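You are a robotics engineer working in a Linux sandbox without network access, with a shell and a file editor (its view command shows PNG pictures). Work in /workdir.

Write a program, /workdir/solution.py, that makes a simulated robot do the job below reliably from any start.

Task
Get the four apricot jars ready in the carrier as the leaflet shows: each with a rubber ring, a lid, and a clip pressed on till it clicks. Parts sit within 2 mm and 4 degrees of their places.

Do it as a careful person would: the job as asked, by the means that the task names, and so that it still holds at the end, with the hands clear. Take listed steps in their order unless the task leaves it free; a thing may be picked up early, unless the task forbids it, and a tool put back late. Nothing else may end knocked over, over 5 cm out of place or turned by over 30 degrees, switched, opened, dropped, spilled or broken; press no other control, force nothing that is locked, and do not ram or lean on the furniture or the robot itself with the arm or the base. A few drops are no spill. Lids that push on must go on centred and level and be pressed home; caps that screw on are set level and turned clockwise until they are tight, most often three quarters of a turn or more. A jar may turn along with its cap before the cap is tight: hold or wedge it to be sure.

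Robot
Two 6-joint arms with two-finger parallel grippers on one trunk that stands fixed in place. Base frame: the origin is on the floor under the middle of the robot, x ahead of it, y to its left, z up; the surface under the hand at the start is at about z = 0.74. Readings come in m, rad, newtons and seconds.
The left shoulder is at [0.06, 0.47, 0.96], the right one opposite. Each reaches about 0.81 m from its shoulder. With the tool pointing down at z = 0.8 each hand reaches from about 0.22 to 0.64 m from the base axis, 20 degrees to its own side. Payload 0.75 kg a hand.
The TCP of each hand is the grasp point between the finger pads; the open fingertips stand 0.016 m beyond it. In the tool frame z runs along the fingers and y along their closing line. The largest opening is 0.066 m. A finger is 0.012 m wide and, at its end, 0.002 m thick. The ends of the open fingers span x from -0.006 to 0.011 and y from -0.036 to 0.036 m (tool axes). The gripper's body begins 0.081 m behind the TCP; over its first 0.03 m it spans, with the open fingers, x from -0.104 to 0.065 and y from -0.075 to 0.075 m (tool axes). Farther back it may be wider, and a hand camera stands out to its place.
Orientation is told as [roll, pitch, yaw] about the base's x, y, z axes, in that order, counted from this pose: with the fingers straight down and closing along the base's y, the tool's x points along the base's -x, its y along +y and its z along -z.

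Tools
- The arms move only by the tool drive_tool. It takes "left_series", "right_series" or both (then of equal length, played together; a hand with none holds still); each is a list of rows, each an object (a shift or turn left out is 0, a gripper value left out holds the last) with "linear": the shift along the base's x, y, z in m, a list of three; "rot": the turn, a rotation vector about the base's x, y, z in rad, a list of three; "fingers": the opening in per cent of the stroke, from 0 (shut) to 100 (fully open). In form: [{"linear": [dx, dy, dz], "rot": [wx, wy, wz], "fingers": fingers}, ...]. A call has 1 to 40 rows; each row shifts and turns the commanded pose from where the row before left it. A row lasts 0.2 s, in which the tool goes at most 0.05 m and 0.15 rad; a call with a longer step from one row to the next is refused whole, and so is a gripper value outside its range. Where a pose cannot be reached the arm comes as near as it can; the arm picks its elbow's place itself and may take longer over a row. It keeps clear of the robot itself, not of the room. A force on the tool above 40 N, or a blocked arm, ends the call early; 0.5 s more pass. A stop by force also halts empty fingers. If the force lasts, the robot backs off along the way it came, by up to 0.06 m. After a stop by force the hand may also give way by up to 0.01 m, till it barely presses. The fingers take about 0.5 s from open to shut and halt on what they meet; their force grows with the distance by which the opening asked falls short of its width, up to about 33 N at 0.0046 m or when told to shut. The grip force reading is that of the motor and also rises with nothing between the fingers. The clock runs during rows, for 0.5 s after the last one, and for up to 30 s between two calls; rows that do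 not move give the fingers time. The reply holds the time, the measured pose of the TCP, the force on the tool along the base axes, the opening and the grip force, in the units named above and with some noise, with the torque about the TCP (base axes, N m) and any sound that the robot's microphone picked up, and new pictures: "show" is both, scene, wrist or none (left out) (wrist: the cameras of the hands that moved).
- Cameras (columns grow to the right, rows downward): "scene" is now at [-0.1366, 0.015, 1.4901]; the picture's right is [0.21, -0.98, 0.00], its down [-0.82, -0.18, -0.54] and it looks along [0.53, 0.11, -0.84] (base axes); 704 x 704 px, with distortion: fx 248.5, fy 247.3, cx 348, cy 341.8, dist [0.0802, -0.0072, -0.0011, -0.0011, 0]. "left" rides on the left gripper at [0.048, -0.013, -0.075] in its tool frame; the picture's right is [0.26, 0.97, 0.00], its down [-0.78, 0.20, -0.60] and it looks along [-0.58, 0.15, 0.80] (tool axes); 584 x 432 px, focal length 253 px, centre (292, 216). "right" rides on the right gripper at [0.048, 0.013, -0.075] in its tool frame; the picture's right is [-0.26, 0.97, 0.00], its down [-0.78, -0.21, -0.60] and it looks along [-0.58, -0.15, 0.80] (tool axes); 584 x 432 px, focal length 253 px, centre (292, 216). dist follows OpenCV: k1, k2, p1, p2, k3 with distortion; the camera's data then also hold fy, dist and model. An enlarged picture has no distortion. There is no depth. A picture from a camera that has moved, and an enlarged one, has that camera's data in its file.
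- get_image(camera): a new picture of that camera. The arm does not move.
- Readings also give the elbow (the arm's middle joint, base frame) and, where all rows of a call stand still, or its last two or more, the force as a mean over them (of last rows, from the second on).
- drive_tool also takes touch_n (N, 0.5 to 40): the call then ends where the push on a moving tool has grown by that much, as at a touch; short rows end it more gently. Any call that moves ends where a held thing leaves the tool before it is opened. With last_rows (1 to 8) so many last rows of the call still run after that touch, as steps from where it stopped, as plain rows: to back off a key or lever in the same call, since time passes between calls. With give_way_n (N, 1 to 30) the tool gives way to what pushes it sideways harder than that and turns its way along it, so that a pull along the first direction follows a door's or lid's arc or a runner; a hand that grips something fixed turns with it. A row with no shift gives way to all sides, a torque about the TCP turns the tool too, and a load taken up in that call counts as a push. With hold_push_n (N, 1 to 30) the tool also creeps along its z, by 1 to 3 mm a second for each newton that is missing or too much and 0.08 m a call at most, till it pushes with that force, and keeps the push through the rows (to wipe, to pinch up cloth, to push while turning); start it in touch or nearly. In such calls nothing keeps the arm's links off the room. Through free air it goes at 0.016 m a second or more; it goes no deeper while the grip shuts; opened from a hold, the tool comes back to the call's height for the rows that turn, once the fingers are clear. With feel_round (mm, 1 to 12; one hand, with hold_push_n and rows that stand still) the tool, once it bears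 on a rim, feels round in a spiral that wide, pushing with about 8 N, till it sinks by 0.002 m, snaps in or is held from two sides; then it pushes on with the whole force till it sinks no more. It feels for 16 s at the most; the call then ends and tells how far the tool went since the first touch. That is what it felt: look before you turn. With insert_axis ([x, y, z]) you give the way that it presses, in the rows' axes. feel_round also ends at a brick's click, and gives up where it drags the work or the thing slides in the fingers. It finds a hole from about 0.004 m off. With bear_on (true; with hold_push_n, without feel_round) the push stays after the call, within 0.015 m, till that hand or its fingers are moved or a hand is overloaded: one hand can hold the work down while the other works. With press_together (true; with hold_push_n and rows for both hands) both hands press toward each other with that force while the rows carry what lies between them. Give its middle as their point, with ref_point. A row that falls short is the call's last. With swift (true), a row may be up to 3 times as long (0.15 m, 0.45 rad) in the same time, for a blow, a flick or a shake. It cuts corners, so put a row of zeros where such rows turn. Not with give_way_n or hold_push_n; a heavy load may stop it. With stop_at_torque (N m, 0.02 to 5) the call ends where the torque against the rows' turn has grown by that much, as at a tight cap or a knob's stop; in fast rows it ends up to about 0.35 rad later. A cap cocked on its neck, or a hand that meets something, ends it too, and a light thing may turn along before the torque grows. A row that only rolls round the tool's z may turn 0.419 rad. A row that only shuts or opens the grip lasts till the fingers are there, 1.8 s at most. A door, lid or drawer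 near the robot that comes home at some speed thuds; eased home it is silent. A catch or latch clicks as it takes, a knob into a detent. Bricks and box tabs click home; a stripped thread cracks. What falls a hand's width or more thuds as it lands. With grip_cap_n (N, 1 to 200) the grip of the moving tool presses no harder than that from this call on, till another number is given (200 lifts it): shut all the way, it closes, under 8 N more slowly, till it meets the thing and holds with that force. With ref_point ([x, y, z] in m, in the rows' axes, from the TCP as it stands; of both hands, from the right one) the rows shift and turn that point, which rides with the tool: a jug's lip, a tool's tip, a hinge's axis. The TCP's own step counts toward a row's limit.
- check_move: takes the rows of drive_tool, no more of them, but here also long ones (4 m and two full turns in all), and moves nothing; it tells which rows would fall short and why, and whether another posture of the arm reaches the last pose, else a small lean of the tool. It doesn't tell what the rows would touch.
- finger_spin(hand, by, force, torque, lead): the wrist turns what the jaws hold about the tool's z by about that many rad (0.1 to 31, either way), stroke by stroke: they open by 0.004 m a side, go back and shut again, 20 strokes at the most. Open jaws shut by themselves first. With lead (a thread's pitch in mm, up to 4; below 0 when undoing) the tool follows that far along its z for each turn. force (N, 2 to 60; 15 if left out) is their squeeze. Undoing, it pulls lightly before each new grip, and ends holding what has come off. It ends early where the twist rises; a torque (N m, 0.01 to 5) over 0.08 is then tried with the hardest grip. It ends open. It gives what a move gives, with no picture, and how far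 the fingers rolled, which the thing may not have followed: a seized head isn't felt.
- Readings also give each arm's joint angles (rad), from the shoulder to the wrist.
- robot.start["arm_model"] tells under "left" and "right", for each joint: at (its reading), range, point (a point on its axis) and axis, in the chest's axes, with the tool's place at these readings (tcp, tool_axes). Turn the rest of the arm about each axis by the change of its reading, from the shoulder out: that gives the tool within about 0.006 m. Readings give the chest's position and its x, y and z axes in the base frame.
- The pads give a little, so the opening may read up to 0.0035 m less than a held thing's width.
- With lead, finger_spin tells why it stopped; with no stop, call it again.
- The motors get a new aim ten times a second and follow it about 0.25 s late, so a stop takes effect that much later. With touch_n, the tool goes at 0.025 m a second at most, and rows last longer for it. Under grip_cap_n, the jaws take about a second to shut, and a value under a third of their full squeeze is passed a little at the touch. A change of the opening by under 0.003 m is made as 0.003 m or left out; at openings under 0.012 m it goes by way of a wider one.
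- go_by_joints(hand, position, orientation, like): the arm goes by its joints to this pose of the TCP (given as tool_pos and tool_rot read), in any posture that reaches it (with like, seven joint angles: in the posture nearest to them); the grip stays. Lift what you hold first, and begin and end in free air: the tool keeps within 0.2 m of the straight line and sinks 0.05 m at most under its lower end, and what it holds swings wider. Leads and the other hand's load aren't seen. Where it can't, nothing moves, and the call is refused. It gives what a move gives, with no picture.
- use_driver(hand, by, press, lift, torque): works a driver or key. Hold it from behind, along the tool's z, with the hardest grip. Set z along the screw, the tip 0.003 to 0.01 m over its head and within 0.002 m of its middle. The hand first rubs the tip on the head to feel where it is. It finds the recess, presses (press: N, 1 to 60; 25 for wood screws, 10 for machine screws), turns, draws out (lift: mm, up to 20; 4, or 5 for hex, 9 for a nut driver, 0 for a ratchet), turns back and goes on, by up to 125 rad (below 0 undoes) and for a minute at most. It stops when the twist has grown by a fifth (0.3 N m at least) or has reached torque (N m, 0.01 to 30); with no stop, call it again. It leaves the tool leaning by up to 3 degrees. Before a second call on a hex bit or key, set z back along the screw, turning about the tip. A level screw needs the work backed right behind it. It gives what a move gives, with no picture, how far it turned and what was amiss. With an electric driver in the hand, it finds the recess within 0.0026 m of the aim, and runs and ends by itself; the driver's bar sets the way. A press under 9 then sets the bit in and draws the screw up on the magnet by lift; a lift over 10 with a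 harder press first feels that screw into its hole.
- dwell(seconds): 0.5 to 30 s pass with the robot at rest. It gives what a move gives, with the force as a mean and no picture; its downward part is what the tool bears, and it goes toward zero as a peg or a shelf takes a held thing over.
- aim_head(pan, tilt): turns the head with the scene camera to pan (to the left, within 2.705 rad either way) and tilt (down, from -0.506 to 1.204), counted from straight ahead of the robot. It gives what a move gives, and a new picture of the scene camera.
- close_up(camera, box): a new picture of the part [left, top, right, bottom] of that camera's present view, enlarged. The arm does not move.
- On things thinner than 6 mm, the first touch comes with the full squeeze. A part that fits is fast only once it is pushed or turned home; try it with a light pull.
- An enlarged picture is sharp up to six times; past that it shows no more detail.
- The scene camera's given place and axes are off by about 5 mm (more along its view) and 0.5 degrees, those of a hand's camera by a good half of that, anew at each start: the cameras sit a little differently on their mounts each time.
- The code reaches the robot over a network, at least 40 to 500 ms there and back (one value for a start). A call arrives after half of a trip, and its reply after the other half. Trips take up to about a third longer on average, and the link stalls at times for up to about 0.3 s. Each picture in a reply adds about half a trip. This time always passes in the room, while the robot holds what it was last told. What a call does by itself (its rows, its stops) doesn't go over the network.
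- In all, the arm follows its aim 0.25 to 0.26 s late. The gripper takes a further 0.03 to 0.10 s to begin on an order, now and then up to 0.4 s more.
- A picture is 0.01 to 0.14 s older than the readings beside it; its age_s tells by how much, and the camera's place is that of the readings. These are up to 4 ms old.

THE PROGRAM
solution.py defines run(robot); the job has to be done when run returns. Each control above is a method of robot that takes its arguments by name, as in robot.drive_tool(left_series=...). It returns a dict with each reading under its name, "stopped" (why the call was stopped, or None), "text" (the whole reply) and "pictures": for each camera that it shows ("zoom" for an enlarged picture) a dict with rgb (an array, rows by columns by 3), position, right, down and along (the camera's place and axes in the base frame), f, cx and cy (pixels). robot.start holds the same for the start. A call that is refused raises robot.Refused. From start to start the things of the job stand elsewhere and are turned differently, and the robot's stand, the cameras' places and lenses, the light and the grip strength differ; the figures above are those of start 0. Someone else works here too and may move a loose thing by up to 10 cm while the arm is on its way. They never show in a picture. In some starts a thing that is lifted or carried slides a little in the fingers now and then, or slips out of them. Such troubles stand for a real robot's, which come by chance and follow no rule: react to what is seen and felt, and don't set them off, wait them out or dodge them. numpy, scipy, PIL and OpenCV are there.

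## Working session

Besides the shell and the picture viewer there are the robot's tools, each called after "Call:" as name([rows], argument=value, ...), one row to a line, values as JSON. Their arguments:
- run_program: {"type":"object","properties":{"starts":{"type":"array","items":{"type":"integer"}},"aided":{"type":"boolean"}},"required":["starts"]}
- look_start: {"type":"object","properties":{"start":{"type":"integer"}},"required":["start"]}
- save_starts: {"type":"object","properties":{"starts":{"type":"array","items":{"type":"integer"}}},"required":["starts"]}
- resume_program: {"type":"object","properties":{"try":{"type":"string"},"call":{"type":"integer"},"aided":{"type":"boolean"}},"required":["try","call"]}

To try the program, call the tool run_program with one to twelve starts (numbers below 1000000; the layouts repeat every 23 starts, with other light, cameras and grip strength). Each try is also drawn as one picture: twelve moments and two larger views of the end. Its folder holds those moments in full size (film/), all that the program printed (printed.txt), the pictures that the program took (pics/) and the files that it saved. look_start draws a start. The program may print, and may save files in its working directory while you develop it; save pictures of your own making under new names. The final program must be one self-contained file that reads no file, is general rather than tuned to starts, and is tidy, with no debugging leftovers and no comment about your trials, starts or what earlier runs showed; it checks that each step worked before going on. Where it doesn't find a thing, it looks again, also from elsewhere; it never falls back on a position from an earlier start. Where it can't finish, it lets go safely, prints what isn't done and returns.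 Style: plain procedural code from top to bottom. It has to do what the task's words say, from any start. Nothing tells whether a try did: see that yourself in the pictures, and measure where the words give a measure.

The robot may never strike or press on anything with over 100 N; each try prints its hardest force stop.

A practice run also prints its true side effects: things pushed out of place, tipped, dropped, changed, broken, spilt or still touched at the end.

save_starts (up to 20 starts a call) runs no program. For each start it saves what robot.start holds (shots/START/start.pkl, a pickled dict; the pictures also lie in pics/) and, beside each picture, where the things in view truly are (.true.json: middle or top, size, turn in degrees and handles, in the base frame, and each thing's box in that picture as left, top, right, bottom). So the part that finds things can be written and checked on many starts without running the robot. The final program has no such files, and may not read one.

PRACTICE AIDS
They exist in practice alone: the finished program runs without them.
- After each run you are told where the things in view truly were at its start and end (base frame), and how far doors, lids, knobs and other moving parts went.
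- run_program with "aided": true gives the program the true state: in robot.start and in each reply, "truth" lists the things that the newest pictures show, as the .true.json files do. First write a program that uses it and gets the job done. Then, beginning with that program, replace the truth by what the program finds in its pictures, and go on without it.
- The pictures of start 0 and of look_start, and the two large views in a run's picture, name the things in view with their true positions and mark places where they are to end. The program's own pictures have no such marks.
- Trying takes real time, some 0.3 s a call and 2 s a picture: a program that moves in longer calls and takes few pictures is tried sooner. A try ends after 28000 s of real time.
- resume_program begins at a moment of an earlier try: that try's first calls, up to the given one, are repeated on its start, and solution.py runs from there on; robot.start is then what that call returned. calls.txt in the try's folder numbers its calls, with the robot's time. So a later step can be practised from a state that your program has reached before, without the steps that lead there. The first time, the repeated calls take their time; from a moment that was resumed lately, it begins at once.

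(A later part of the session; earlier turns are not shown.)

```bash
cd /workdir; wc -l src/*.py dev/*.py; cat src/a_head.py src/b_arm.py src/c_motion.py
```

```text
   78 src/a_head.py
   79 src/b_arm.py
  120 src/c_motion.py
  283 src/d_pictures.py
  161 src/e_shapes.py
  157 src/f_calib.py
  105 dev/base0.py
   14 dev/c1.py
   44 dev/c2.py
   21 dev/c3.py
   34 dev/c4.py
   15 dev/c5.py
   57 dev/devlog.py
   17 dev/dims.py
   21 dev/e1.py
   21 dev/e2.py
   10 dev/e3.py
   14 dev/e4.py
   33 dev/e5.py
   18 dev/e6.py
  104 dev/edge0.py
   11 dev/jl.py
   23 dev/k1.py
   20 dev/kin0.py
   37 dev/lib.py
   24 dev/m1.py
   23 dev/mkdata.py
   13 dev/mont.py
   25 dev/tools.py
    7 dev/x1.py
   42 dev/x2.py
   46 dev/x3.py
   53 dev/x4.py
   33 dev/x5.py
   18 dev/x6.py
   10 dev/x7.py
 1791 total
"""Gets four apricot jars ready in their carrier: jars, then rings, lids and clips.

The board under the carrier is found in the scene camera, and both arms are calibrated against it
with their own cameras. Each part is then found, measured from close by, carried (by way of the
table where one grip cannot do it), set in its place and checked there.

Lengths are in metres and angles in radians. A pose is a 4 x 4 matrix, and most helpers take stacks
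of poses. The dict `s` carries the robot and all that is known about the scene.
"""
import cv2
import numpy as np
from scipy.spatial.transform import Rotation

X, Y, Z = np.eye(3)
DEG = np.pi / 180
HANDS = ("left", "right")


# ---------------------------------------------------------------- geometry

def unit(v):
    return v / np.linalg.norm(v, axis=-1, keepdims=True)


def shift(x=0.0, y=0.0, z=0.0):
    x, y, z = np.broadcast_arrays(x, y, z)
    pose = np.tile(np.eye(4), x.shape + (1, 1))
    pose[..., :3, 3] = np.stack([x, y, z], -1)
    return pose


def spin(axis, angle):
    """The turn about coordinate axis 0, 1 or 2."""
    i, j = (axis + 1) % 3, (axis + 2) % 3
    pose = np.tile(np.eye(4), np.shape(angle) + (1, 1))
    pose[..., i, i] = pose[..., j, j] = np.cos(angle)
    pose[..., j, i] = np.sin(angle)
    pose[..., i, j] = -np.sin(angle)
    return pose


def pose_of(six):
    """The pose for a shift and a rotation vector."""
    pose = shift(*six[:3])
    pose[:3, :3] = Rotation.from_rotvec(six[3:]).as_matrix()
    return pose


def nudged(pose, six):
    """The pose shifted, and turned about its own origin, along the outer axes."""
    out = pose.copy()
    out[:3, 3] += six[:3]
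    out[:3, :3] = Rotation.from_rotvec(six[3:]).as_matrix() @ pose[:3, :3]
    return out


def gap(start, end):
    """The nudge that takes one pose to another."""
    return np.r_[end[:3, 3] - start[:3, 3], Rotation.from_matrix(end[:3, :3] @ start[:3, :3].T).as_rotvec()]


def inv(pose):
    return np.linalg.inv(pose)


def carry(pose, points):
    return points @ np.swapaxes(pose[..., :3, :3], -1, -2) + pose[..., None, :3, 3]


def grid(*axes):
    """Every combination of the values, as one flat array for each axis."""
    return [a.ravel() for a in np.meshgrid(*axes, indexing="ij")]


def jacobian(function, x, step=1e-5):
    value = function(x)
    return value, np.stack([(function(x + step * e) - value) / step for e in np.eye(len(x))], -1)


# ---------------------------------------------------------------- the arms

SHOULDER = {"left": np.array([0.06, 0.47, 0.96]), "right": np.array([0.06, -0.47, 0.96])}
JOINT_SIGNS = {"left": np.array([-1, 1, 1, -1, 1, -1]), "right": np.ones(6)}
UPPER_ARM, ELBOW_OFFSET, FOREARM, HAND_LENGTH = 0.3, 0.05955, 0.3, 0.1997
JOINT_LOW = np.array([-2.0, -1.5, 0.42, -2.8, 0.28, -2.95])
JOINT_HIGH = np.array([2.0, 1.15, 2.75, 2.8, 1.95, 2.95])
DOWN = spin(1, np.pi)
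STROKE = 0.066

# An arm's errors: joint offsets, the camera's mount and the arm's foot, with their likely sizes.
ERROR_SIZES = np.r_[[0.02] * 3, [0.04] * 3, [0.003] * 3, [0.005] * 3, [0.01] * 3, [0.012] * 3]


def links(hand, q):
    """Poses of the forearm (at the elbow) and of the tool for joint angles q."""
    q = np.moveaxis(q, -1, 0)
    upper = shift(*SHOULDER[hand]) @ spin(2, q[0]) @ spin(1, q[1])
    fore = upper @ shift(ELBOW_OFFSET, 0, UPPER_ARM) @ spin(1, q[2] - np.pi / 2)
    wrist = fore @ shift(FOREARM) @ spin(0, q[3]) @ spin(1, q[4]) @ spin(0, q[5])
    return fore, wrist @ shift(HAND_LENGTH) @ spin(1, np.pi / 2)


def solve_joints(hand, tool):
    """Joint angles, elbow up and wrist bent forward, that put the tool at a pose."""
    wrist = tool[..., :3, 3] - HAND_LENGTH * tool[..., :3, 2] - SHOULDER[hand]
    upper, span = np.hypot(ELBOW_OFFSET, UPPER_ARM), np.linalg.norm(wrist, axis=-1)
    waist = np.arctan2(wrist[..., 1], wrist[..., 0])
    rise = np.arcsin(wrist[..., 2] / span) + np.arccos(
        np.clip((upper ** 2 + span ** 2 - FOREARM ** 2) / (2 * upper * span), -1, 1))
    bend = np.arccos(np.clip((span ** 2 - upper ** 2 - FOREARM ** 2) / (2 * upper * FOREARM), -1, 1))
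    shoulder = np.arctan2(UPPER_ARM, ELBOW_OFFSET) - rise
    m = spin(1, rise - bend) @ spin(2, -waist) @ tool @ spin(1, -np.pi / 2)
    return np.stack([waist, shoulder, bend - rise - shoulder + np.pi / 2, np.arctan2(m[..., 1, 0], -m[..., 2, 0]),
                     np.arccos(np.clip(m[..., 0, 0], -1, 1)), np.arctan2(m[..., 0, 1], m[..., 0, 2])], -1)


def joint_room(q):
    """How far the nearest joint is from the end of its useful range; negative outside."""
    return np.minimum(q - JOINT_LOW, JOINT_HIGH - q).min(-1)


def foot(hand, errors):
    return shift(*SHOULDER[hand]) @ pose_of(errors[12:]) @ shift(*-SHOULDER[hand])


def tool_at(arm, q, errors=None):
    """Where the tool truly is when the motors read q."""
    errors = arm["errors"] if errors is None else errors
    return foot(arm["hand"], errors) @ links(arm["hand"], q + errors[:6])[1]


def joints_for(arm, tool):
    """What the motors must read for the tool to be truly at a pose."""
    return solve_joints(arm["hand"], inv(foot(arm["hand"], arm["errors"])) @ tool) - arm["errors"][:6]


def mount(arm, errors=None):
    """The camera's true pose in the tool's frame."""
    return nudged(arm["mount"], (arm["errors"] if errors is None else errors)[6:12])


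def leaning(point, azimuth, tilt, roll=0.0):
    """Tool poses at a point, with the fingers leaning from straight down toward an azimuth."""
    return shift(*point) @ spin(2, azimuth) @ spin(1, -tilt) @ DOWN @ spin(2, roll)


def bearing(hand, point):
    return np.arctan2(point[1] - SHOULDER[hand][1], point[0] - SHOULDER[hand][0])


def new_arm(start, hand):
    model = start["arm_model"][hand]
    tool = shift(*(np.array(model["tcp"]) + [0, 0, SHOULDER[hand][2]]))
    tool[:3, :3] = Rotation.from_matrix(np.transpose(model["tool_axes"])).as_matrix()
    return {"hand": hand, "mount": inv(tool) @ stated_pose(start["pictures"][hand]), "errors": np.zeros(18),
            "sightings": [], "load": None, "trim": np.zeros(6), "push": 0.0, "push_at": np.zeros(3)}


# ---------------------------------------------------------------- motion
#
# The joints give under the arm's weight and stick by friction, so every move aims off for both. What
# is still missed goes into the arm's trim.

SAG = np.array([0, 0.039, 0.027, 0.09, 0.06, 0])
STICK = np.array([0.0024, 0, 0.0055, 0.002, 0.003, 0.002])
STICK_BY_LOAD = np.array([0, 0.03, 0, 0, 0, 0])
STIFFNESS = np.array([75, 270, 210, 45, 110, 10])
LEAST_STEP = np.array([0.0005, 0.0005, 0.001, 0.002, 0.002, 0.004])


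def command(s, name, **arguments):
    """Calls the robot and takes its readings over."""
    reply = getattr(s["robot"], name)(**arguments)
    take_readings(s, reply)
    return reply


def take_readings(s, reply):
    """The joint readings are coarse, so they are sharpened with the reading of the tool's place."""
    for hand in HANDS:
        if hand + "_tool_pos" in reply:
            q = np.delete(reply[hand + "_joint angles"], 2) * JOINT_SIGNS[hand]
            place, slope = jacobian(lambda x: links(hand, x)[1][:3, 3], q)
            miss = np.array(reply[hand + "_tool_pos"]) - place
            s[hand].update(q=q + slope.T @ np.linalg.solve(slope @ slope.T + 0.03 * np.eye(3), miss),
                           opening=reply[hand + "_opening"], force=np.array(reply[hand + "_wrist_force"]))


def tool_now(arm):
    return tool_at(arm, arm["q"])


def resting_aim(arm, q):
    """The aim at which the joints rest at q with no help from friction, and how far friction holds them."""
    tools = links(arm["hand"], q + np.vstack([np.zeros(6), 1e-5 * np.eye(6)]))[1]
    heights = carry(tools, np.array([[-0.04, 0, -0.11], arm["push_at"]]))[..., 2]
    own, outer = (heights[0] - heights[1:]).T / 1e-5
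    return q - SAG * own + arm["push"] * outer / STIFFNESS + arm["trim"], STICK + STICK_BY_LOAD * np.abs(own)


def rows_along(hand, aims, pace):
    """Rows that take the commanded pose through joint aims, on straight lines in joint space."""
    rows = []
    for start, end in zip(aims, aims[1:]):
        count = max(1, int(np.ceil(np.abs(end - start).max() / (0.16 * pace))))
        while True:
            poses = links(hand, np.linspace(start, end, count + 1))[1]
            steps = np.array([gap(a, b) for a, b in zip(poses, poses[1:])])
            over = max(np.linalg.norm(steps[:, :3], axis=1).max() / (0.045 * pace),
                       np.linalg.norm(steps[:, 3:], axis=1).max() / (0.145 * min(1, 1.5 * pace)))
            if over <= 1:
                break
            count = int(np.ceil(count * over))
        rows += [{"linear": step[:3].tolist(), "rot": step[3:].tolist()} for step in steps]
    return rows


def drive(s, arm, aims, pace=1.0, fingers=None, **options):
    """Sends joint aims as rows. After a stop or a shortfall the commanded pose is no longer known."""
    rows = rows_along(arm["hand"], [arm["aim"], *aims], pace)
    if fingers is not None:
        rows[0]["fingers"] = float(np.clip(100 * fingers / STROKE, 0, 100))
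    arm["aim"] = aims[-1]
    for first in range(0, len(rows), 40):
        reply = command(s, "drive_tool", **{arm["hand"] + "_series": rows[first:first + 40]}, **options)
        if reply["stopped"] or "out of reach" in reply["text"]:
            arm.update(lost=True, aim=resting_aim(arm, arm["q"])[0])
            break
    return reply


def set_aim(s, arm, aim):
    """Goes to a joint aim in free air by the joints, which makes the commanded pose known."""
    tool = links(arm["hand"], aim)[1]
    command(s, "go_by_joints", hand=arm["hand"], position=tool[:3, 3].tolist(),
            orientation=Rotation.from_matrix((tool @ DOWN)[:3, :3]).as_euler("xyz").tolist(),
            like=np.insert(aim * JOINT_SIGNS[arm["hand"]], 2, 0).tolist())
    arm.update(aim=aim, lost=False)


def move(s, arm, path, pace=1.0, hold=True, free=True, **options):
    """Moves through joint readings. With `hold` the aim is eased back at the end, so that the arm does not creep."""
    aims, before = [], arm["q"]
    for q in path:
        rest, stick = resting_aim(arm, q)
        aims.append(rest + stick * np.clip((q - before) / LEAST_STEP, -1, 1))
        before = q
    reply = drive(s, arm, aims + [aims[-1], rest] * hold, pace, **options)
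    if free and not reply["stopped"]:
        arm["trim"] = np.clip(arm["trim"] + 0.5 * np.clip(path[-1] - arm["q"], -0.008, 0.008), -0.03, 0.03)
    return reply


def line_to(arm, start, end, step=0.01):
    """Joint readings along the straight way from one tool pose to another."""
    way = gap(start, end)
    count = int(max(np.linalg.norm(way[:3]) / step, np.linalg.norm(way[3:]) / 0.1)) + 1
    return joints_for(arm, np.array([nudged(start, way * k / count) for k in range(1, count + 1)]))


def glide(s, arm, tool, pace=0.4, **options):
    return move(s, arm, line_to(arm, tool_now(arm), tool, 0.035 * pace), pace, **options)


def settle(s, arm, tool, point, across, upright=0.001, tries=8):
    """Corrects in free air until a point of the tool's frame is where it should be, across and upright."""
    for _ in range(tries):
        miss = carry(tool_now(arm), point)[0] - carry(tool, point)[0]
        if np.hypot(*miss[:2]) < across and abs(miss[2]) < upright:
            return True
        move(s, arm, [joints_for(arm, tool)])
    return False


def set_fingers(s, arm, opening, **options):
    rows = [{"fingers": float(np.clip(100 * opening / STROKE, 0, 100))}, {"linear": [0, 0, 0]}]
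    return command(s, "drive_tool", **{arm["hand"] + "_series": rows}, **options)
```

```bash
cd /workdir; cat src/d_pictures.py src/e_shapes.py
```

```text
# ---------------------------------------------------------------- pictures and outlines
#
# An outline is an array with a row for each edge point: place (0:3), direction of the edge (3:6), a
# direction across it (6:9), the mix of colours that grows that way (9: its number in MIXES, negative
# where it falls) and whether the point can be seen (10). A shape gives the outline for an eye's place.

ANY, LIGHTER, WARMER, REDDER, COOLER = range(5)
MIXES = np.array([[0, 0, 0], [1 / 3, 1 / 3, 1 / 3], [0.5, 0, -0.5], [0.5, -0.5, 0], [0, 0.5, 0.5]], np.float32)
DIRECTIONS = 16
UNSEEN_SCORE = 70


def stated_pose(picture):
    pose = shift(*picture["position"])
    pose[:3, :3] = Rotation.from_matrix(np.transpose([picture[k] for k in ("right", "down", "along")])).as_matrix()
    return pose


def new_view(picture, pose):
    rgb = np.asarray(picture["rgb"], np.float32)
    return {"pose": pose, "f": picture["f"], "centre": np.array([picture["cx"], picture["cy"]]),
            "dist": picture.get("dist"), "image": cv2.GaussianBlur(rgb, (0, 0), 0.7), "maps": {},
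            "size": np.array(rgb.shape[1::-1]), "hidden": np.zeros(rgb.shape[:2], np.uint8)}


def project(view, points):
    local = (points - view["pose"][:3, 3]) @ view["pose"][:3, :3]
    flat = local[..., :2] / np.maximum(local[..., 2:], 1e-3)
    if view["dist"] is not None:
        r2 = (flat ** 2).sum(-1, keepdims=True)
        flat = flat * (1 + view["dist"][0] * r2 + view["dist"][1] * r2 ** 2)
    return view["f"] * flat + view["centre"]


def point_at(view, pixel, height):
    """The point at a height that a pixel shows."""
    ray = view["pose"][:3, :3] @ np.r_[(pixel - view["centre"]) / view["f"], 1]
    return view["pose"][:3, 3] + ray * (height - view["pose"][2, 3]) / min(ray[2], -0.05)


def pixels_per_metre(view, point):
    return view["f"] / max(0.02, (point - view["pose"][:3, 3]) @ view["pose"][:3, 2])


def sample(image, pixels, smooth=cv2.INTER_LINEAR):
    """The image at a two-dimensional array of pixel places."""
    return cv2.remap(image, (pixels - 0.5).astype(np.float32), None, smooth, borderMode=cv2.BORDER_REPLICATE)


def hiding(view, bodies, margin=0.001):
    """The view with what some convex bodies cover marked as hidden."""
    hidden = view["hidden"].copy()
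    for points in bodies:
        hull = cv2.convexHull(np.clip(project(view, points), -9000, 9000).astype(np.int32))
        cv2.fillConvexPoly(hidden, hull, 1)
        cv2.polylines(hidden, [hull], True, 1, 1 + int(2 * margin * pixels_per_metre(view, points.mean(0))))
    return dict(view, hidden=hidden, maps={})


def edge_rows(points, along, across, mix, seen=True):
    rows = np.empty((len(points), 11))
    rows[:, :3], rows[:, 3:6], rows[:, 6:9], rows[:, 9], rows[:, 10] = points, along, across, mix, seen
    return rows


def line_edge(start, end, across, mix, step, seen=True):
    start, end = np.array(start), np.array(end)
    count = max(2, round(np.linalg.norm(end - start) / step))
    points = start + (np.arange(count)[:, None] + 0.5) / count * (end - start)
    return edge_rows(points, unit(end - start), across, mix, seen)


def spokes(count):
    angle = np.arange(count) * 2 * np.pi / count
    return np.c_[np.cos(angle), np.sin(angle), np.zeros(count)]


def circle_edge(radius, height, mix, seen=True):
    """A circle about the z axis; the mix grows outward."""
    out = spokes(40)
    return edge_rows(radius * out + np.multiply.outer(height, Z), out[:, [1, 0, 2]] * [-1, 1, 0], out, mix, seen)


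def facing(eye, radius):
    """Which points of such a circle lie on the eye's side of its cylinder."""
    return spokes(40) @ eye > radius


def flank_edges(eye, radius, low, high, mix):
    """The two straight sides of a cylinder about the z axis; the mix grows outward."""
    toward, spread = np.arctan2(eye[1], eye[0]), np.arccos(min(1, radius / np.hypot(*eye[:2])))
    outs = [np.array([np.cos(angle), np.sin(angle), 0]) for angle in (toward - spread, toward + spread)]
    return [line_edge(radius * out + low * Z, radius * out + high * Z, out, mix, 0.003, spread > 0) for out in outs]


def box_edges(centre, half, eye, mix):
    """The silhouette of a box; the mix grows outward."""
    edges, axes = [], np.eye(3)
    for k, a, b in zip(*grid(range(3), (-1, 1), (-1, 1))):
        i, j = (k + 1) % 3, (k + 2) % 3
        middle = centre + a * half[i] * axes[i] + b * half[j] * axes[j]
        reach = (half[k] - 0.002) * axes[k]
        if ((eye - middle)[i] * a > 0) != ((eye - middle)[j] * b > 0):
            edges.append(line_edge(middle - reach, middle + reach, a * axes[i] + b * axes[j], mix, 0.005))
    return edges


def outline_in(view, shape, pose, most=10000):
    """A shape's outline in its own frame, as the view sees it at a pose."""
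    outline = shape((inv(pose) @ view["pose"])[:3, 3])
    outline = outline[outline[:, 10] > 0]
    return outline[np.linspace(0, len(outline) - 1, min(most, len(outline))).astype(int)]


def trace(view, outline, pose):
    """Pixel places of an outline at a pose, and the pixel directions in which its mixes grow."""
    local = inv(view["pose"]) @ pose
    points = carry(local, outline[:, :3])
    flat = points[..., :2] / np.maximum(points[..., 2:], 1e-3)
    along, across = [way[..., :2] - flat * way[..., 2:]
                     for k in (3, 6) for way in [outline[:, k:k + 3] @ np.swapaxes(local[..., :3, :3], -1, -2)]]
    sense = (along[..., 0] * across[..., 1] > along[..., 1] * across[..., 0]) == (outline[:, 9] >= 0)
    return view["f"] * flat + view["centre"], np.arctan2(along[..., 1], along[..., 0]) + np.pi * (sense - 0.5)


def match_edges(view, outline, pose, reach):
    """For each outline point that the view shows, the best picture edge within reach (pixels) across it.

    Gives the rows that have one, their pixel normals, how far the edges lie along these, and how many rows show.
    """
    at, angle = trace(view, outline, pose)
    pixel = np.clip(at, 0, view["size"] - 1).astype(int)
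    index = np.flatnonzero(((at > 3) & (at < view["size"] - 3)).all(1) & (view["hidden"][pixel[:, 1], pixel[:, 0]] == 0))
    normal, offsets = np.c_[np.cos(angle), np.sin(angle)][index], np.arange(-reach - 1, reach + 1.01, 0.5)
    if not len(index):
        return index, normal, np.zeros(0), 0
    line = at[index, None] + offsets[:, None] * normal[:, None]
    side = 1.2 * normal[:, None, ::-1] * [-1, 1]
    profile = sum(sample(view["image"], line + k * side, cv2.INTER_CUBIC) for k in (-1, 0, 1)) / 3
    slope = (profile[:, 2:] - profile[:, :-2]) / (profile.mean(1, keepdims=True) + 10)
    mix = np.abs(outline[index, 9:10]).astype(int)
    strength = np.where(mix == ANY, 0.8 * np.sqrt((slope ** 2).mean(2)), (slope * MIXES[mix]).sum(2))
    before, middle, after = strength[:, :-2], strength[:, 1:-1], strength[:, 2:]
    peak = (middle >= before) & (middle > after) & (middle > 0.02)
    score = np.sqrt(np.abs(middle)) * peak * np.exp(-0.5 * (offsets[2:-2] / reach) ** 2)
    best = np.arange(len(index)), score.argmax(1)
    fine = 0.25 * (before - after)[best] / np.minimum((before - 2 * middle + after)[best], -1e-9)
    good = score[best] > 0
    return index[good], normal[good], (offsets[2:-2][best[1]] + fine)[good], len(index)


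def fit_pose(views, shape, pose, spread, reaches, prior=None):
    """Fits a shape's pose to the edges in the views.

    `spread` is how far the pose may be from `prior` (shift and turn, along the outer axes). Gives the
    pose, its information matrix, and the share and the number of edge points that lie on an edge.
    """
    prior = pose if prior is None else prior
    hold = np.diag(1 / np.square(spread))
    for reach in reaches:
        misses, slopes, shown = [], [], 0
        for view in views:
            outline = outline_in(view, shape, pose)
            index, normal, offset, count = match_edges(view, outline, pose, reach)
            points, shown = carry(pose, outline[index, :3]), shown + count
            moves = project(view, points + 1e-5 * np.eye(3)[:, None]) - project(view, points)
            pull = (moves * normal).sum(2).T / 1e-5
            misses.append(-offset)
            slopes.append(np.c_[pull, np.cross(points - pose[:3, 3], pull)])
        miss, slope, step = np.concatenate(misses), np.vstack(slopes), np.zeros(6)
        for width in np.maximum(0.7, 0.7 * reach * 0.8 ** np.arange(6)):
            weight = 2 / (1 + ((miss + slope @ step) / width) ** 2) ** 2
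            information = slope.T @ (weight[:, None] * slope)
            step = -np.linalg.solve(information + hold, slope.T @ (weight * miss) + hold @ gap(prior, pose))
        pose = nudged(pose, step)
    hits = int((np.abs(miss + slope @ step) < 0.9).sum())
    return pose, information, hits / max(shown, 1), hits


def edge_maps(view, outline, cell):
    """How clear an edge lies near each cell of pixels (0 to 255), by direction, for the outline's mixes."""
    mixes = np.unique(np.abs(outline[:, 9])).astype(int)
    key = (cell, *mixes)
    if key not in view["maps"]:
        soft = cv2.GaussianBlur(np.log(view["image"] + 10), (0, 0), 0.6)
        maps = []
        for mix in mixes:
            size = angle = 0
            for plane in (cv2.split(soft) if mix == ANY else [soft @ (MIXES[mix] * 1.5)]):
                slope, way = cv2.cartToPolar(*[cv2.Sobel(plane, cv2.CV_32F, *d, scale=1 / 8) for d in ((1, 0), (0, 1))])
                size, angle = np.maximum(size, slope), np.where(slope > size, way, angle)
            strength = np.clip((size - 0.01) * (255 / 0.04), 0, 255).astype(np.uint8)
            period = DIRECTIONS // 2 if mix == ANY else DIRECTIONS
            sector = (angle * (DIRECTIONS / 2 / np.pi)).astype(np.uint8) % period
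            near = [cv2.dilate(strength * (sector == k), np.ones((cell * 2 - 1,) * 2, np.uint8))
                    [cell // 2::cell, cell // 2::cell].copy() for k in range(period)]
            maps += [np.maximum(near[k % period], near[(k - 1) % period]) for k in range(DIRECTIONS)]
        maps = np.array(maps)
        maps[:, view["hidden"][cell // 2::cell, cell // 2::cell] > 0] = UNSEEN_SCORE
        view["maps"][key] = np.pad(maps, ((0, 0), (1, 1), (1, 1)), constant_values=UNSEEN_SCORE)
    return view["maps"][key], DIRECTIONS * np.searchsorted(mixes, np.abs(outline[:, 9]))


def map_places(view, outline, poses, cell):
    """The edge maps, and where an outline's points fall in them: layer, row and column."""
    maps, layer = edge_maps(view, outline, cell)
    at, angle = trace(view, outline, poses)
    column, row = np.moveaxis(np.floor(at / cell).astype(int) + 1, -1, 0)
    return maps, layer + np.rint(angle * (DIRECTIONS / 2 / np.pi)).astype(int) % DIRECTIONS, row, column


def score_poses(view, outline, poses, cell):
    """How well an outline lies on the picture's edges (0 to 1) at each of many poses."""
    scores = []
    for part in np.array_split(poses, 1 + len(poses) * len(outline) // 30000):
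        maps, layer, row, column = map_places(view, outline, part, cell)
        scores.append(maps[layer, row.clip(0, maps.shape[1] - 1), column.clip(0, maps.shape[2] - 1)].mean(1) / 255)
    return np.concatenate(scores)


def search_pose(view, shape, pose, pivot, spread, cells, count=1200):
    """The pose nearby that suits the picture best, by ever finer clouds of trial poses that turn about a pivot."""
    outline, chance = outline_in(view, shape, pose, 70), np.random.default_rng(0)
    best = np.zeros((1, 6))
    for cell in cells:
        steps = best[chance.integers(len(best), size=count)] + chance.normal(size=(count, 6)) * spread * cell / cells[0]
        steps[:len(best)] = best
        poses = shift(*(pivot + steps[:, :3]).T)
        poses[:, :3, :3] = Rotation.from_rotvec(steps[:, 3:]).as_matrix()
        poses = poses @ shift(*-pivot) @ pose
        order = np.argsort(-score_poses(view, outline, poses, cell), kind="stable")
        best = steps[order[:12]]
    return poses[order[0]]


def zoom_box(view, points):
    """The part of a view, of the view's own shape, that just holds some points."""
    pixels = project(view, points)
    half = view["size"] / 2 * np.clip((np.ptp(pixels, axis=0) / view["size"]).max(), 1 / 6, 1)
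    middle = np.clip((pixels.min(0) + pixels.max(0)) / 2, half, view["size"] - half)
    return np.clip(np.r_[middle - half, middle + half], 0, np.tile(view["size"], 2)).tolist()


def around(point, radius):
    return point + radius * np.vstack([np.eye(3), -np.eye(3)])


def scene_view(s, points):
    """An enlarged picture from the scene camera that holds some points."""
    picture = command(s, "close_up", camera="scene", box=zoom_box(s["scene"], points))["pictures"]["zoom"]
    return new_view(picture, s["scene"]["pose"])


def stitched_view(s, points):
    """A row of enlarged pictures from the scene camera that holds some points, joined into one view."""
    pixels = np.clip(project(s["scene"], points), 1, s["scene"]["size"] - 1)
    (left, top), (width, side) = pixels.min(0), np.ptp(pixels, axis=0)
    pictures = [command(s, "close_up", camera="scene", box=[float(v) for v in (x, top, x + side, top + side)])["pictures"]["zoom"]
                for x in np.linspace(left, left + width - side, int(width / (0.97 * side)) + 1)]
    f = pictures[0]["f"]
    firsts, lasts = [np.array([(k * np.array(p["rgb"].shape[1::-1]) - [p["cx"], p["cy"]]) * f / p["f"] for p in pictures])
                     for k in (0, 1)]
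    low, high = np.array([firsts[0, 0], firsts[:, 1].max()]) + 2, np.array([lasts[-1, 0], lasts[:, 1].min()]) - 2
    canvas = np.zeros((*(high - low)[::-1].astype(int), 3), np.uint8)
    for picture, first in zip(pictures, firsts):
        scale = f / picture["f"]
        cv2.warpAffine(np.asarray(picture["rgb"], np.uint8), np.c_[scale * np.eye(2), first - low + (scale - 1) / 2],
                       canvas.shape[1::-1], canvas, cv2.INTER_CUBIC, cv2.BORDER_TRANSPARENT)
    return new_view({"rgb": canvas, "f": f, "cx": -low[0], "cy": -low[1]}, s["scene"]["pose"])


def hand_view(s, arm, points=None):
    """A picture from a hand's camera, enlarged to hold some points if they are given."""
    hand = arm["hand"]
    if points is None:
        picture = command(s, "get_image", camera=hand)["pictures"][hand]
    else:
        box = zoom_box(dict(arm["lens"], pose=tool_now(arm) @ mount(arm)), points)
        picture = command(s, "close_up", camera=hand, box=box)["pictures"]["zoom"]
    arm["q"] = solve_joints(hand, stated_pose(picture) @ inv(arm["mount"]))
    view = dict(new_view(picture, tool_now(arm) @ mount(arm)), q=arm["q"], tool=tool_now(arm))
    return hiding(view, [carry(view["tool"], finger) for finger in finger_corners(arm["opening"])])

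# ---------------------------------------------------------------- the shapes of things
#
# Each thing has a shape, for finding it in pictures, and a body: points all over it, for keeping clear of it.

CELL = 0.0015


def box_body(centre, half, step=CELL):
    """Points on the top of a box."""
    return centre + np.stack(grid(*[np.linspace(-h, h, int(2 * h / step) + 2) for h in half[:2]], [half[2]]), 1)


def round_body(profile):
    """Points on the surface that a profile of radii and heights sweeps out about the z axis."""
    rows = [np.linspace(a, b, int(np.hypot(*np.subtract(a, b)) / CELL) + 2) for a, b in zip(profile, profile[1:])]
    return np.vstack([radius * spokes(int(7 * radius / CELL) + 1) + height * Z for radius, height in np.vstack(rows)])


# The board's frame has its origin on the mat, under the middle of the carrier.
TABLE = -0.0092
MAT_NEAR, MAT_FAR, MAT_SIDE, MAT_BORDER = -0.1068, 0.1363, 0.3717, 0.007
CARRIER_HALF, POCKET_FLOOR = 0.108, 0.008
POCKETS = [np.array([x, y, POCKET_FLOOR]) for x in (0.045, -0.045) for y in (-0.045, 0.045)]
POCKET_INNER, POCKET_OUTER, POCKET_DEPTH = 0.0321, 0.0351, 0.0215
BLOCK_HALF = np.array([0.0083, 0.0193, 0.0114])
BLOCKS = [np.array([x, y, BLOCK_HALF[2]]) for x, y in ((-0.085, 0.16), (-0.085, 0.235), (-0.085, 0.31), (-0.06, -0.165))]
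RAIL_HALF = np.array([0.0295, 0.0038, 0.0046])
RAILS = [np.array([x, y + side, RAIL_HALF[2]])
         for x in (0.033, 0.105) for y in (-0.165, -0.24) for side in (-0.016, 0.016)]


def pocket_shape(eye):
    return np.vstack([circle_edge(POCKET_INNER, POCKET_DEPTH, LIGHTER), circle_edge(POCKET_OUTER, POCKET_DEPTH, -LIGHTER)])


def board_shape(eye):
    corners = [(MAT_NEAR, -MAT_SIDE, 0), (MAT_NEAR, MAT_SIDE, 0), (MAT_FAR, MAT_SIDE, 0), (MAT_FAR, -MAT_SIDE, 0)]
    edges = [line_edge(a, b, out, WARMER, 0.007)
             for a, b, out in zip(corners, corners[1:] + corners[:1], (-X, Y, X, -Y))]
    edges += [pocket_shape(eye) + np.r_[pocket, np.zeros(8)] for pocket in POCKETS]
    for centres, half in ((BLOCKS, BLOCK_HALF), (RAILS, RAIL_HALF)):
        for centre in centres:
            edges += box_edges(centre, half, eye, COOLER)
    return np.vstack(edges)


def board_body():
    wall = round_body([(POCKET_INNER + CELL, POCKET_DEPTH), (POCKET_OUTER, POCKET_DEPTH)])
    return np.vstack([box_body((MAT_NEAR + MAT_FAR) / 2 * X, [(MAT_FAR - MAT_NEAR) / 2 + MAT_BORDER, MAT_SIDE + MAT_BORDER, 0]),
                      box_body(0, [CARRIER_HALF, CARRIER_HALF, POCKET_FLOOR]), *[wall + pocket for pocket in POCKETS],
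                      *[box_body(block, BLOCK_HALF) for block in BLOCKS], *[box_body(rail, RAIL_HALF) for rail in RAILS]])


# The leaflet's frame has its origin in the middle of its lower edge, with z along the card.
LEAFLET_HALF_WIDTH, LEAFLET_HEIGHT, LEAFLET_LEAN = 0.211, 0.302, 30 * DEG
LEAFLET_CORNERS = np.array([[0, y * LEAFLET_HALF_WIDTH, z * LEAFLET_HEIGHT] for y, z in ((1, 0), (-1, 0), (-1, 1), (1, 1))])


def leaflet_shape(eye):
    return np.vstack([line_edge(LEAFLET_CORNERS[k - 1], LEAFLET_CORNERS[k], out, mix, 0.012)
                      for k, (out, mix) in enumerate(((Y, WARMER), (-Z, ANY), (-Y, WARMER), (Z, WARMER)))])


def leaflet_body():
    return box_body(LEAFLET_HEIGHT / 2 * X, [LEAFLET_HEIGHT / 2, LEAFLET_HALF_WIDTH, 0])[:, ::-1]


# A jar's and a lid's frames lie in the middle of their feet, a ring's in its centre. A clip's frame
# lies in the valley of its back, with x along its length.
JAR_RADIUS, FRUIT_RADIUS, JAR_HEIGHT = 0.029, 0.027, 0.098
FLANGE_RADIUS, FLANGE_BOTTOM, FLANGE_TOP, LIP_RADIUS, MOUTH_RADIUS = 0.0274, 0.0845, 0.088, 0.021, 0.0188
RING_INNER, RING_OUTER, RING_HALF = 0.0225, 0.0275, 0.0016
LID_RADIUS, LID_FOLD, LID_BRIM, LID_HEIGHT = 0.025, 0.0261, 0.0275, 0.0106
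CLIP_HALF_WIDTH, CLIP_HALF_THICKNESS = 0.0061, 0.0004
CLIP_SIDE = np.array([[6.1, 0, 0], [11, 0, 8.4], [22.1, 0, 7.9], [30, 0, 2], [30, 0, -20.3], [26.8, 0, -21.8]]) / 1000
CLIP_LINE = np.vstack([CLIP_SIDE[::-1] * [-1, 1, 1], CLIP_SIDE])


def jar_shape(eye):
    above, below, near = eye[2] > JAR_HEIGHT, eye[2] < 0, facing(eye, FLANGE_RADIUS)
    return np.vstack([*flank_edges(eye, FRUIT_RADIUS, 0.008, 0.066, -WARMER), *flank_edges(eye, JAR_RADIUS, 0.008, 0.068, ANY),
                      circle_edge(FRUIT_RADIUS, 0.0045, -WARMER, near != below),
                      circle_edge(LIP_RADIUS, JAR_HEIGHT, ANY, near | above), circle_edge(MOUTH_RADIUS, JAR_HEIGHT, ANY, above),
                      circle_edge(FLANGE_RADIUS, FLANGE_TOP, ANY, near), circle_edge(FLANGE_RADIUS, FLANGE_BOTTOM, ANY, near)])


def ring_shape(eye):
    top = RING_HALF * np.sign(eye[2])
    return np.vstack([circle_edge(RING_OUTER, np.where(facing(eye, RING_OUTER), -top, top), -REDDER),
                      circle_edge(RING_INNER, np.where(facing(eye, RING_INNER), top, -top), REDDER)])


def lid_shape(eye):
    above, near = eye[2] > LID_HEIGHT / 2, facing(eye, LID_RADIUS)
    return np.vstack([circle_edge(LID_RADIUS, LID_HEIGHT, ANY, near | above), circle_edge(LID_FOLD, 0.0014, ANY, near & above),
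                      circle_edge(LID_BRIM, 0.0, ANY, near | ~above)])


def clip_edges():
    """The edges of the clip's strip: both corners of both its rims, and the folds across it."""
    outs = np.cross(Y, unit(np.diff(CLIP_LINE, axis=0)))
    rims = [line_edge(start + offset, end + offset, out, ANY, 0.004)
            for side in (-1, 1) for face in (-1, 1) for start, end, out in zip(CLIP_LINE, CLIP_LINE[1:], outs)
            for offset in [side * CLIP_HALF_WIDTH * Y + face * CLIP_HALF_THICKNESS * out]]
    folds = [line_edge(point - CLIP_HALF_WIDTH * Y, point + CLIP_HALF_WIDTH * Y, X + Z, ANY, 0.004) for point in CLIP_LINE]
    return np.vstack(rims + folds)


CLIP_EDGES = clip_edges()


def clip_shape(eye):
    """The strip's edges, but for those whose line of sight passes through the strip."""
    points, rays = CLIP_EDGES[:, None, :3], eye - CLIP_EDGES[:, None, :3]
    starts, spans = CLIP_LINE[:-1] - points, np.diff(CLIP_LINE, axis=0)
    crossing, on_ray, on_span = [a[..., 2] * b[..., 0] - a[..., 0] * b[..., 2] + 1e-12
                                 for a, b in ((rays, spans), (starts, spans), (starts, rays))]
    through = ((on_ray / crossing > 1e-4) & (np.abs(on_span / crossing - 0.5) < 0.5)
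               & (np.abs(points[..., 1] + on_ray / crossing * rays[..., 1]) < CLIP_HALF_WIDTH))
    return np.c_[CLIP_EDGES[:, :10], ~through.any(1)]


def clip_body():
    line = np.vstack([np.linspace(a, b, int(np.linalg.norm(b - a) / CELL) + 2) for a, b in zip(CLIP_LINE, CLIP_LINE[1:])])
    return np.vstack([line + y * Y for y in np.linspace(-CLIP_HALF_WIDTH, CLIP_HALF_WIDTH, 9)])


def turns(count, whole=2 * np.pi):
    return spin(2, np.arange(count) * whole / count)


ON_SIDE, UPSIDE_DOWN = spin(0, np.pi / 2), spin(0, np.pi)

# For each kind of part: its shape, body and centre, the ways in which it may lie about, its width in
# the fingers and its weight in newtons.
KINDS = {
    "jar": {"shape": jar_shape, "centre": 0.049 * Z, "width": 0.058, "weight": 2.8,
            "body": round_body([(0, 0), (JAR_RADIUS, 0), (JAR_RADIUS, 0.074), (FLANGE_RADIUS, FLANGE_TOP),
                                (LIP_RADIUS, FLANGE_TOP), (LIP_RADIUS, JAR_HEIGHT), (0, JAR_HEIGHT)]),
            "lies": np.vstack([turns(1), turns(40) @ ON_SIDE])},
    "ring": {"shape": ring_shape, "centre": 0 * Z, "width": 0.005, "weight": 0.0,
             "body": round_body([(RING_INNER, RING_HALF), (RING_OUTER, RING_HALF), (RING_OUTER, -RING_HALF),
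                                 (RING_INNER, -RING_HALF)]),
             "lies": np.vstack([turns(1), turns(8) @ spin(0, 12 * DEG), turns(12) @ spin(0, 25 * DEG)])},
    "lid": {"shape": lid_shape, "centre": 0.005 * Z, "width": 0.053, "weight": 0.0,
            "body": round_body([(0, 0), (LID_BRIM, 0), (LID_RADIUS, LID_HEIGHT), (0, LID_HEIGHT)]),
            "lies": np.vstack([turns(1), turns(8) @ spin(0, 15 * DEG), turns(1) @ UPSIDE_DOWN])},
    "clip": {"shape": clip_shape, "centre": -0.007 * Z, "width": 0.061, "weight": 0.0, "body": clip_body(),
             "lies": np.vstack([turns(36) @ ON_SIDE, turns(36) @ spin(0, 112 * DEG), turns(18, np.pi),
                                turns(18, np.pi) @ UPSIDE_DOWN])},
}

# Sections of a finger in the tool's frame: z, the span in x, and the span in y counted from the pad.
FINGER = np.array([[15.5, -1.5, 9, 0, 2], [0, -6, 11, 0.5, 6], [-20, -13, 12.5, 3, 15], [-40, -22, 16, 5, 24],
                   [-55, -27, 28, 6, 27], [-75, -20, 20, 7, 27]]) / 1000


def finger_corners(opening, sections=FINGER):
    return [np.array([[x, side * (opening / 2 + y), z] for z, *spans in sections for x in spans[:2] for y in spans[2:]])
            for side in (-1, 1)]
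```

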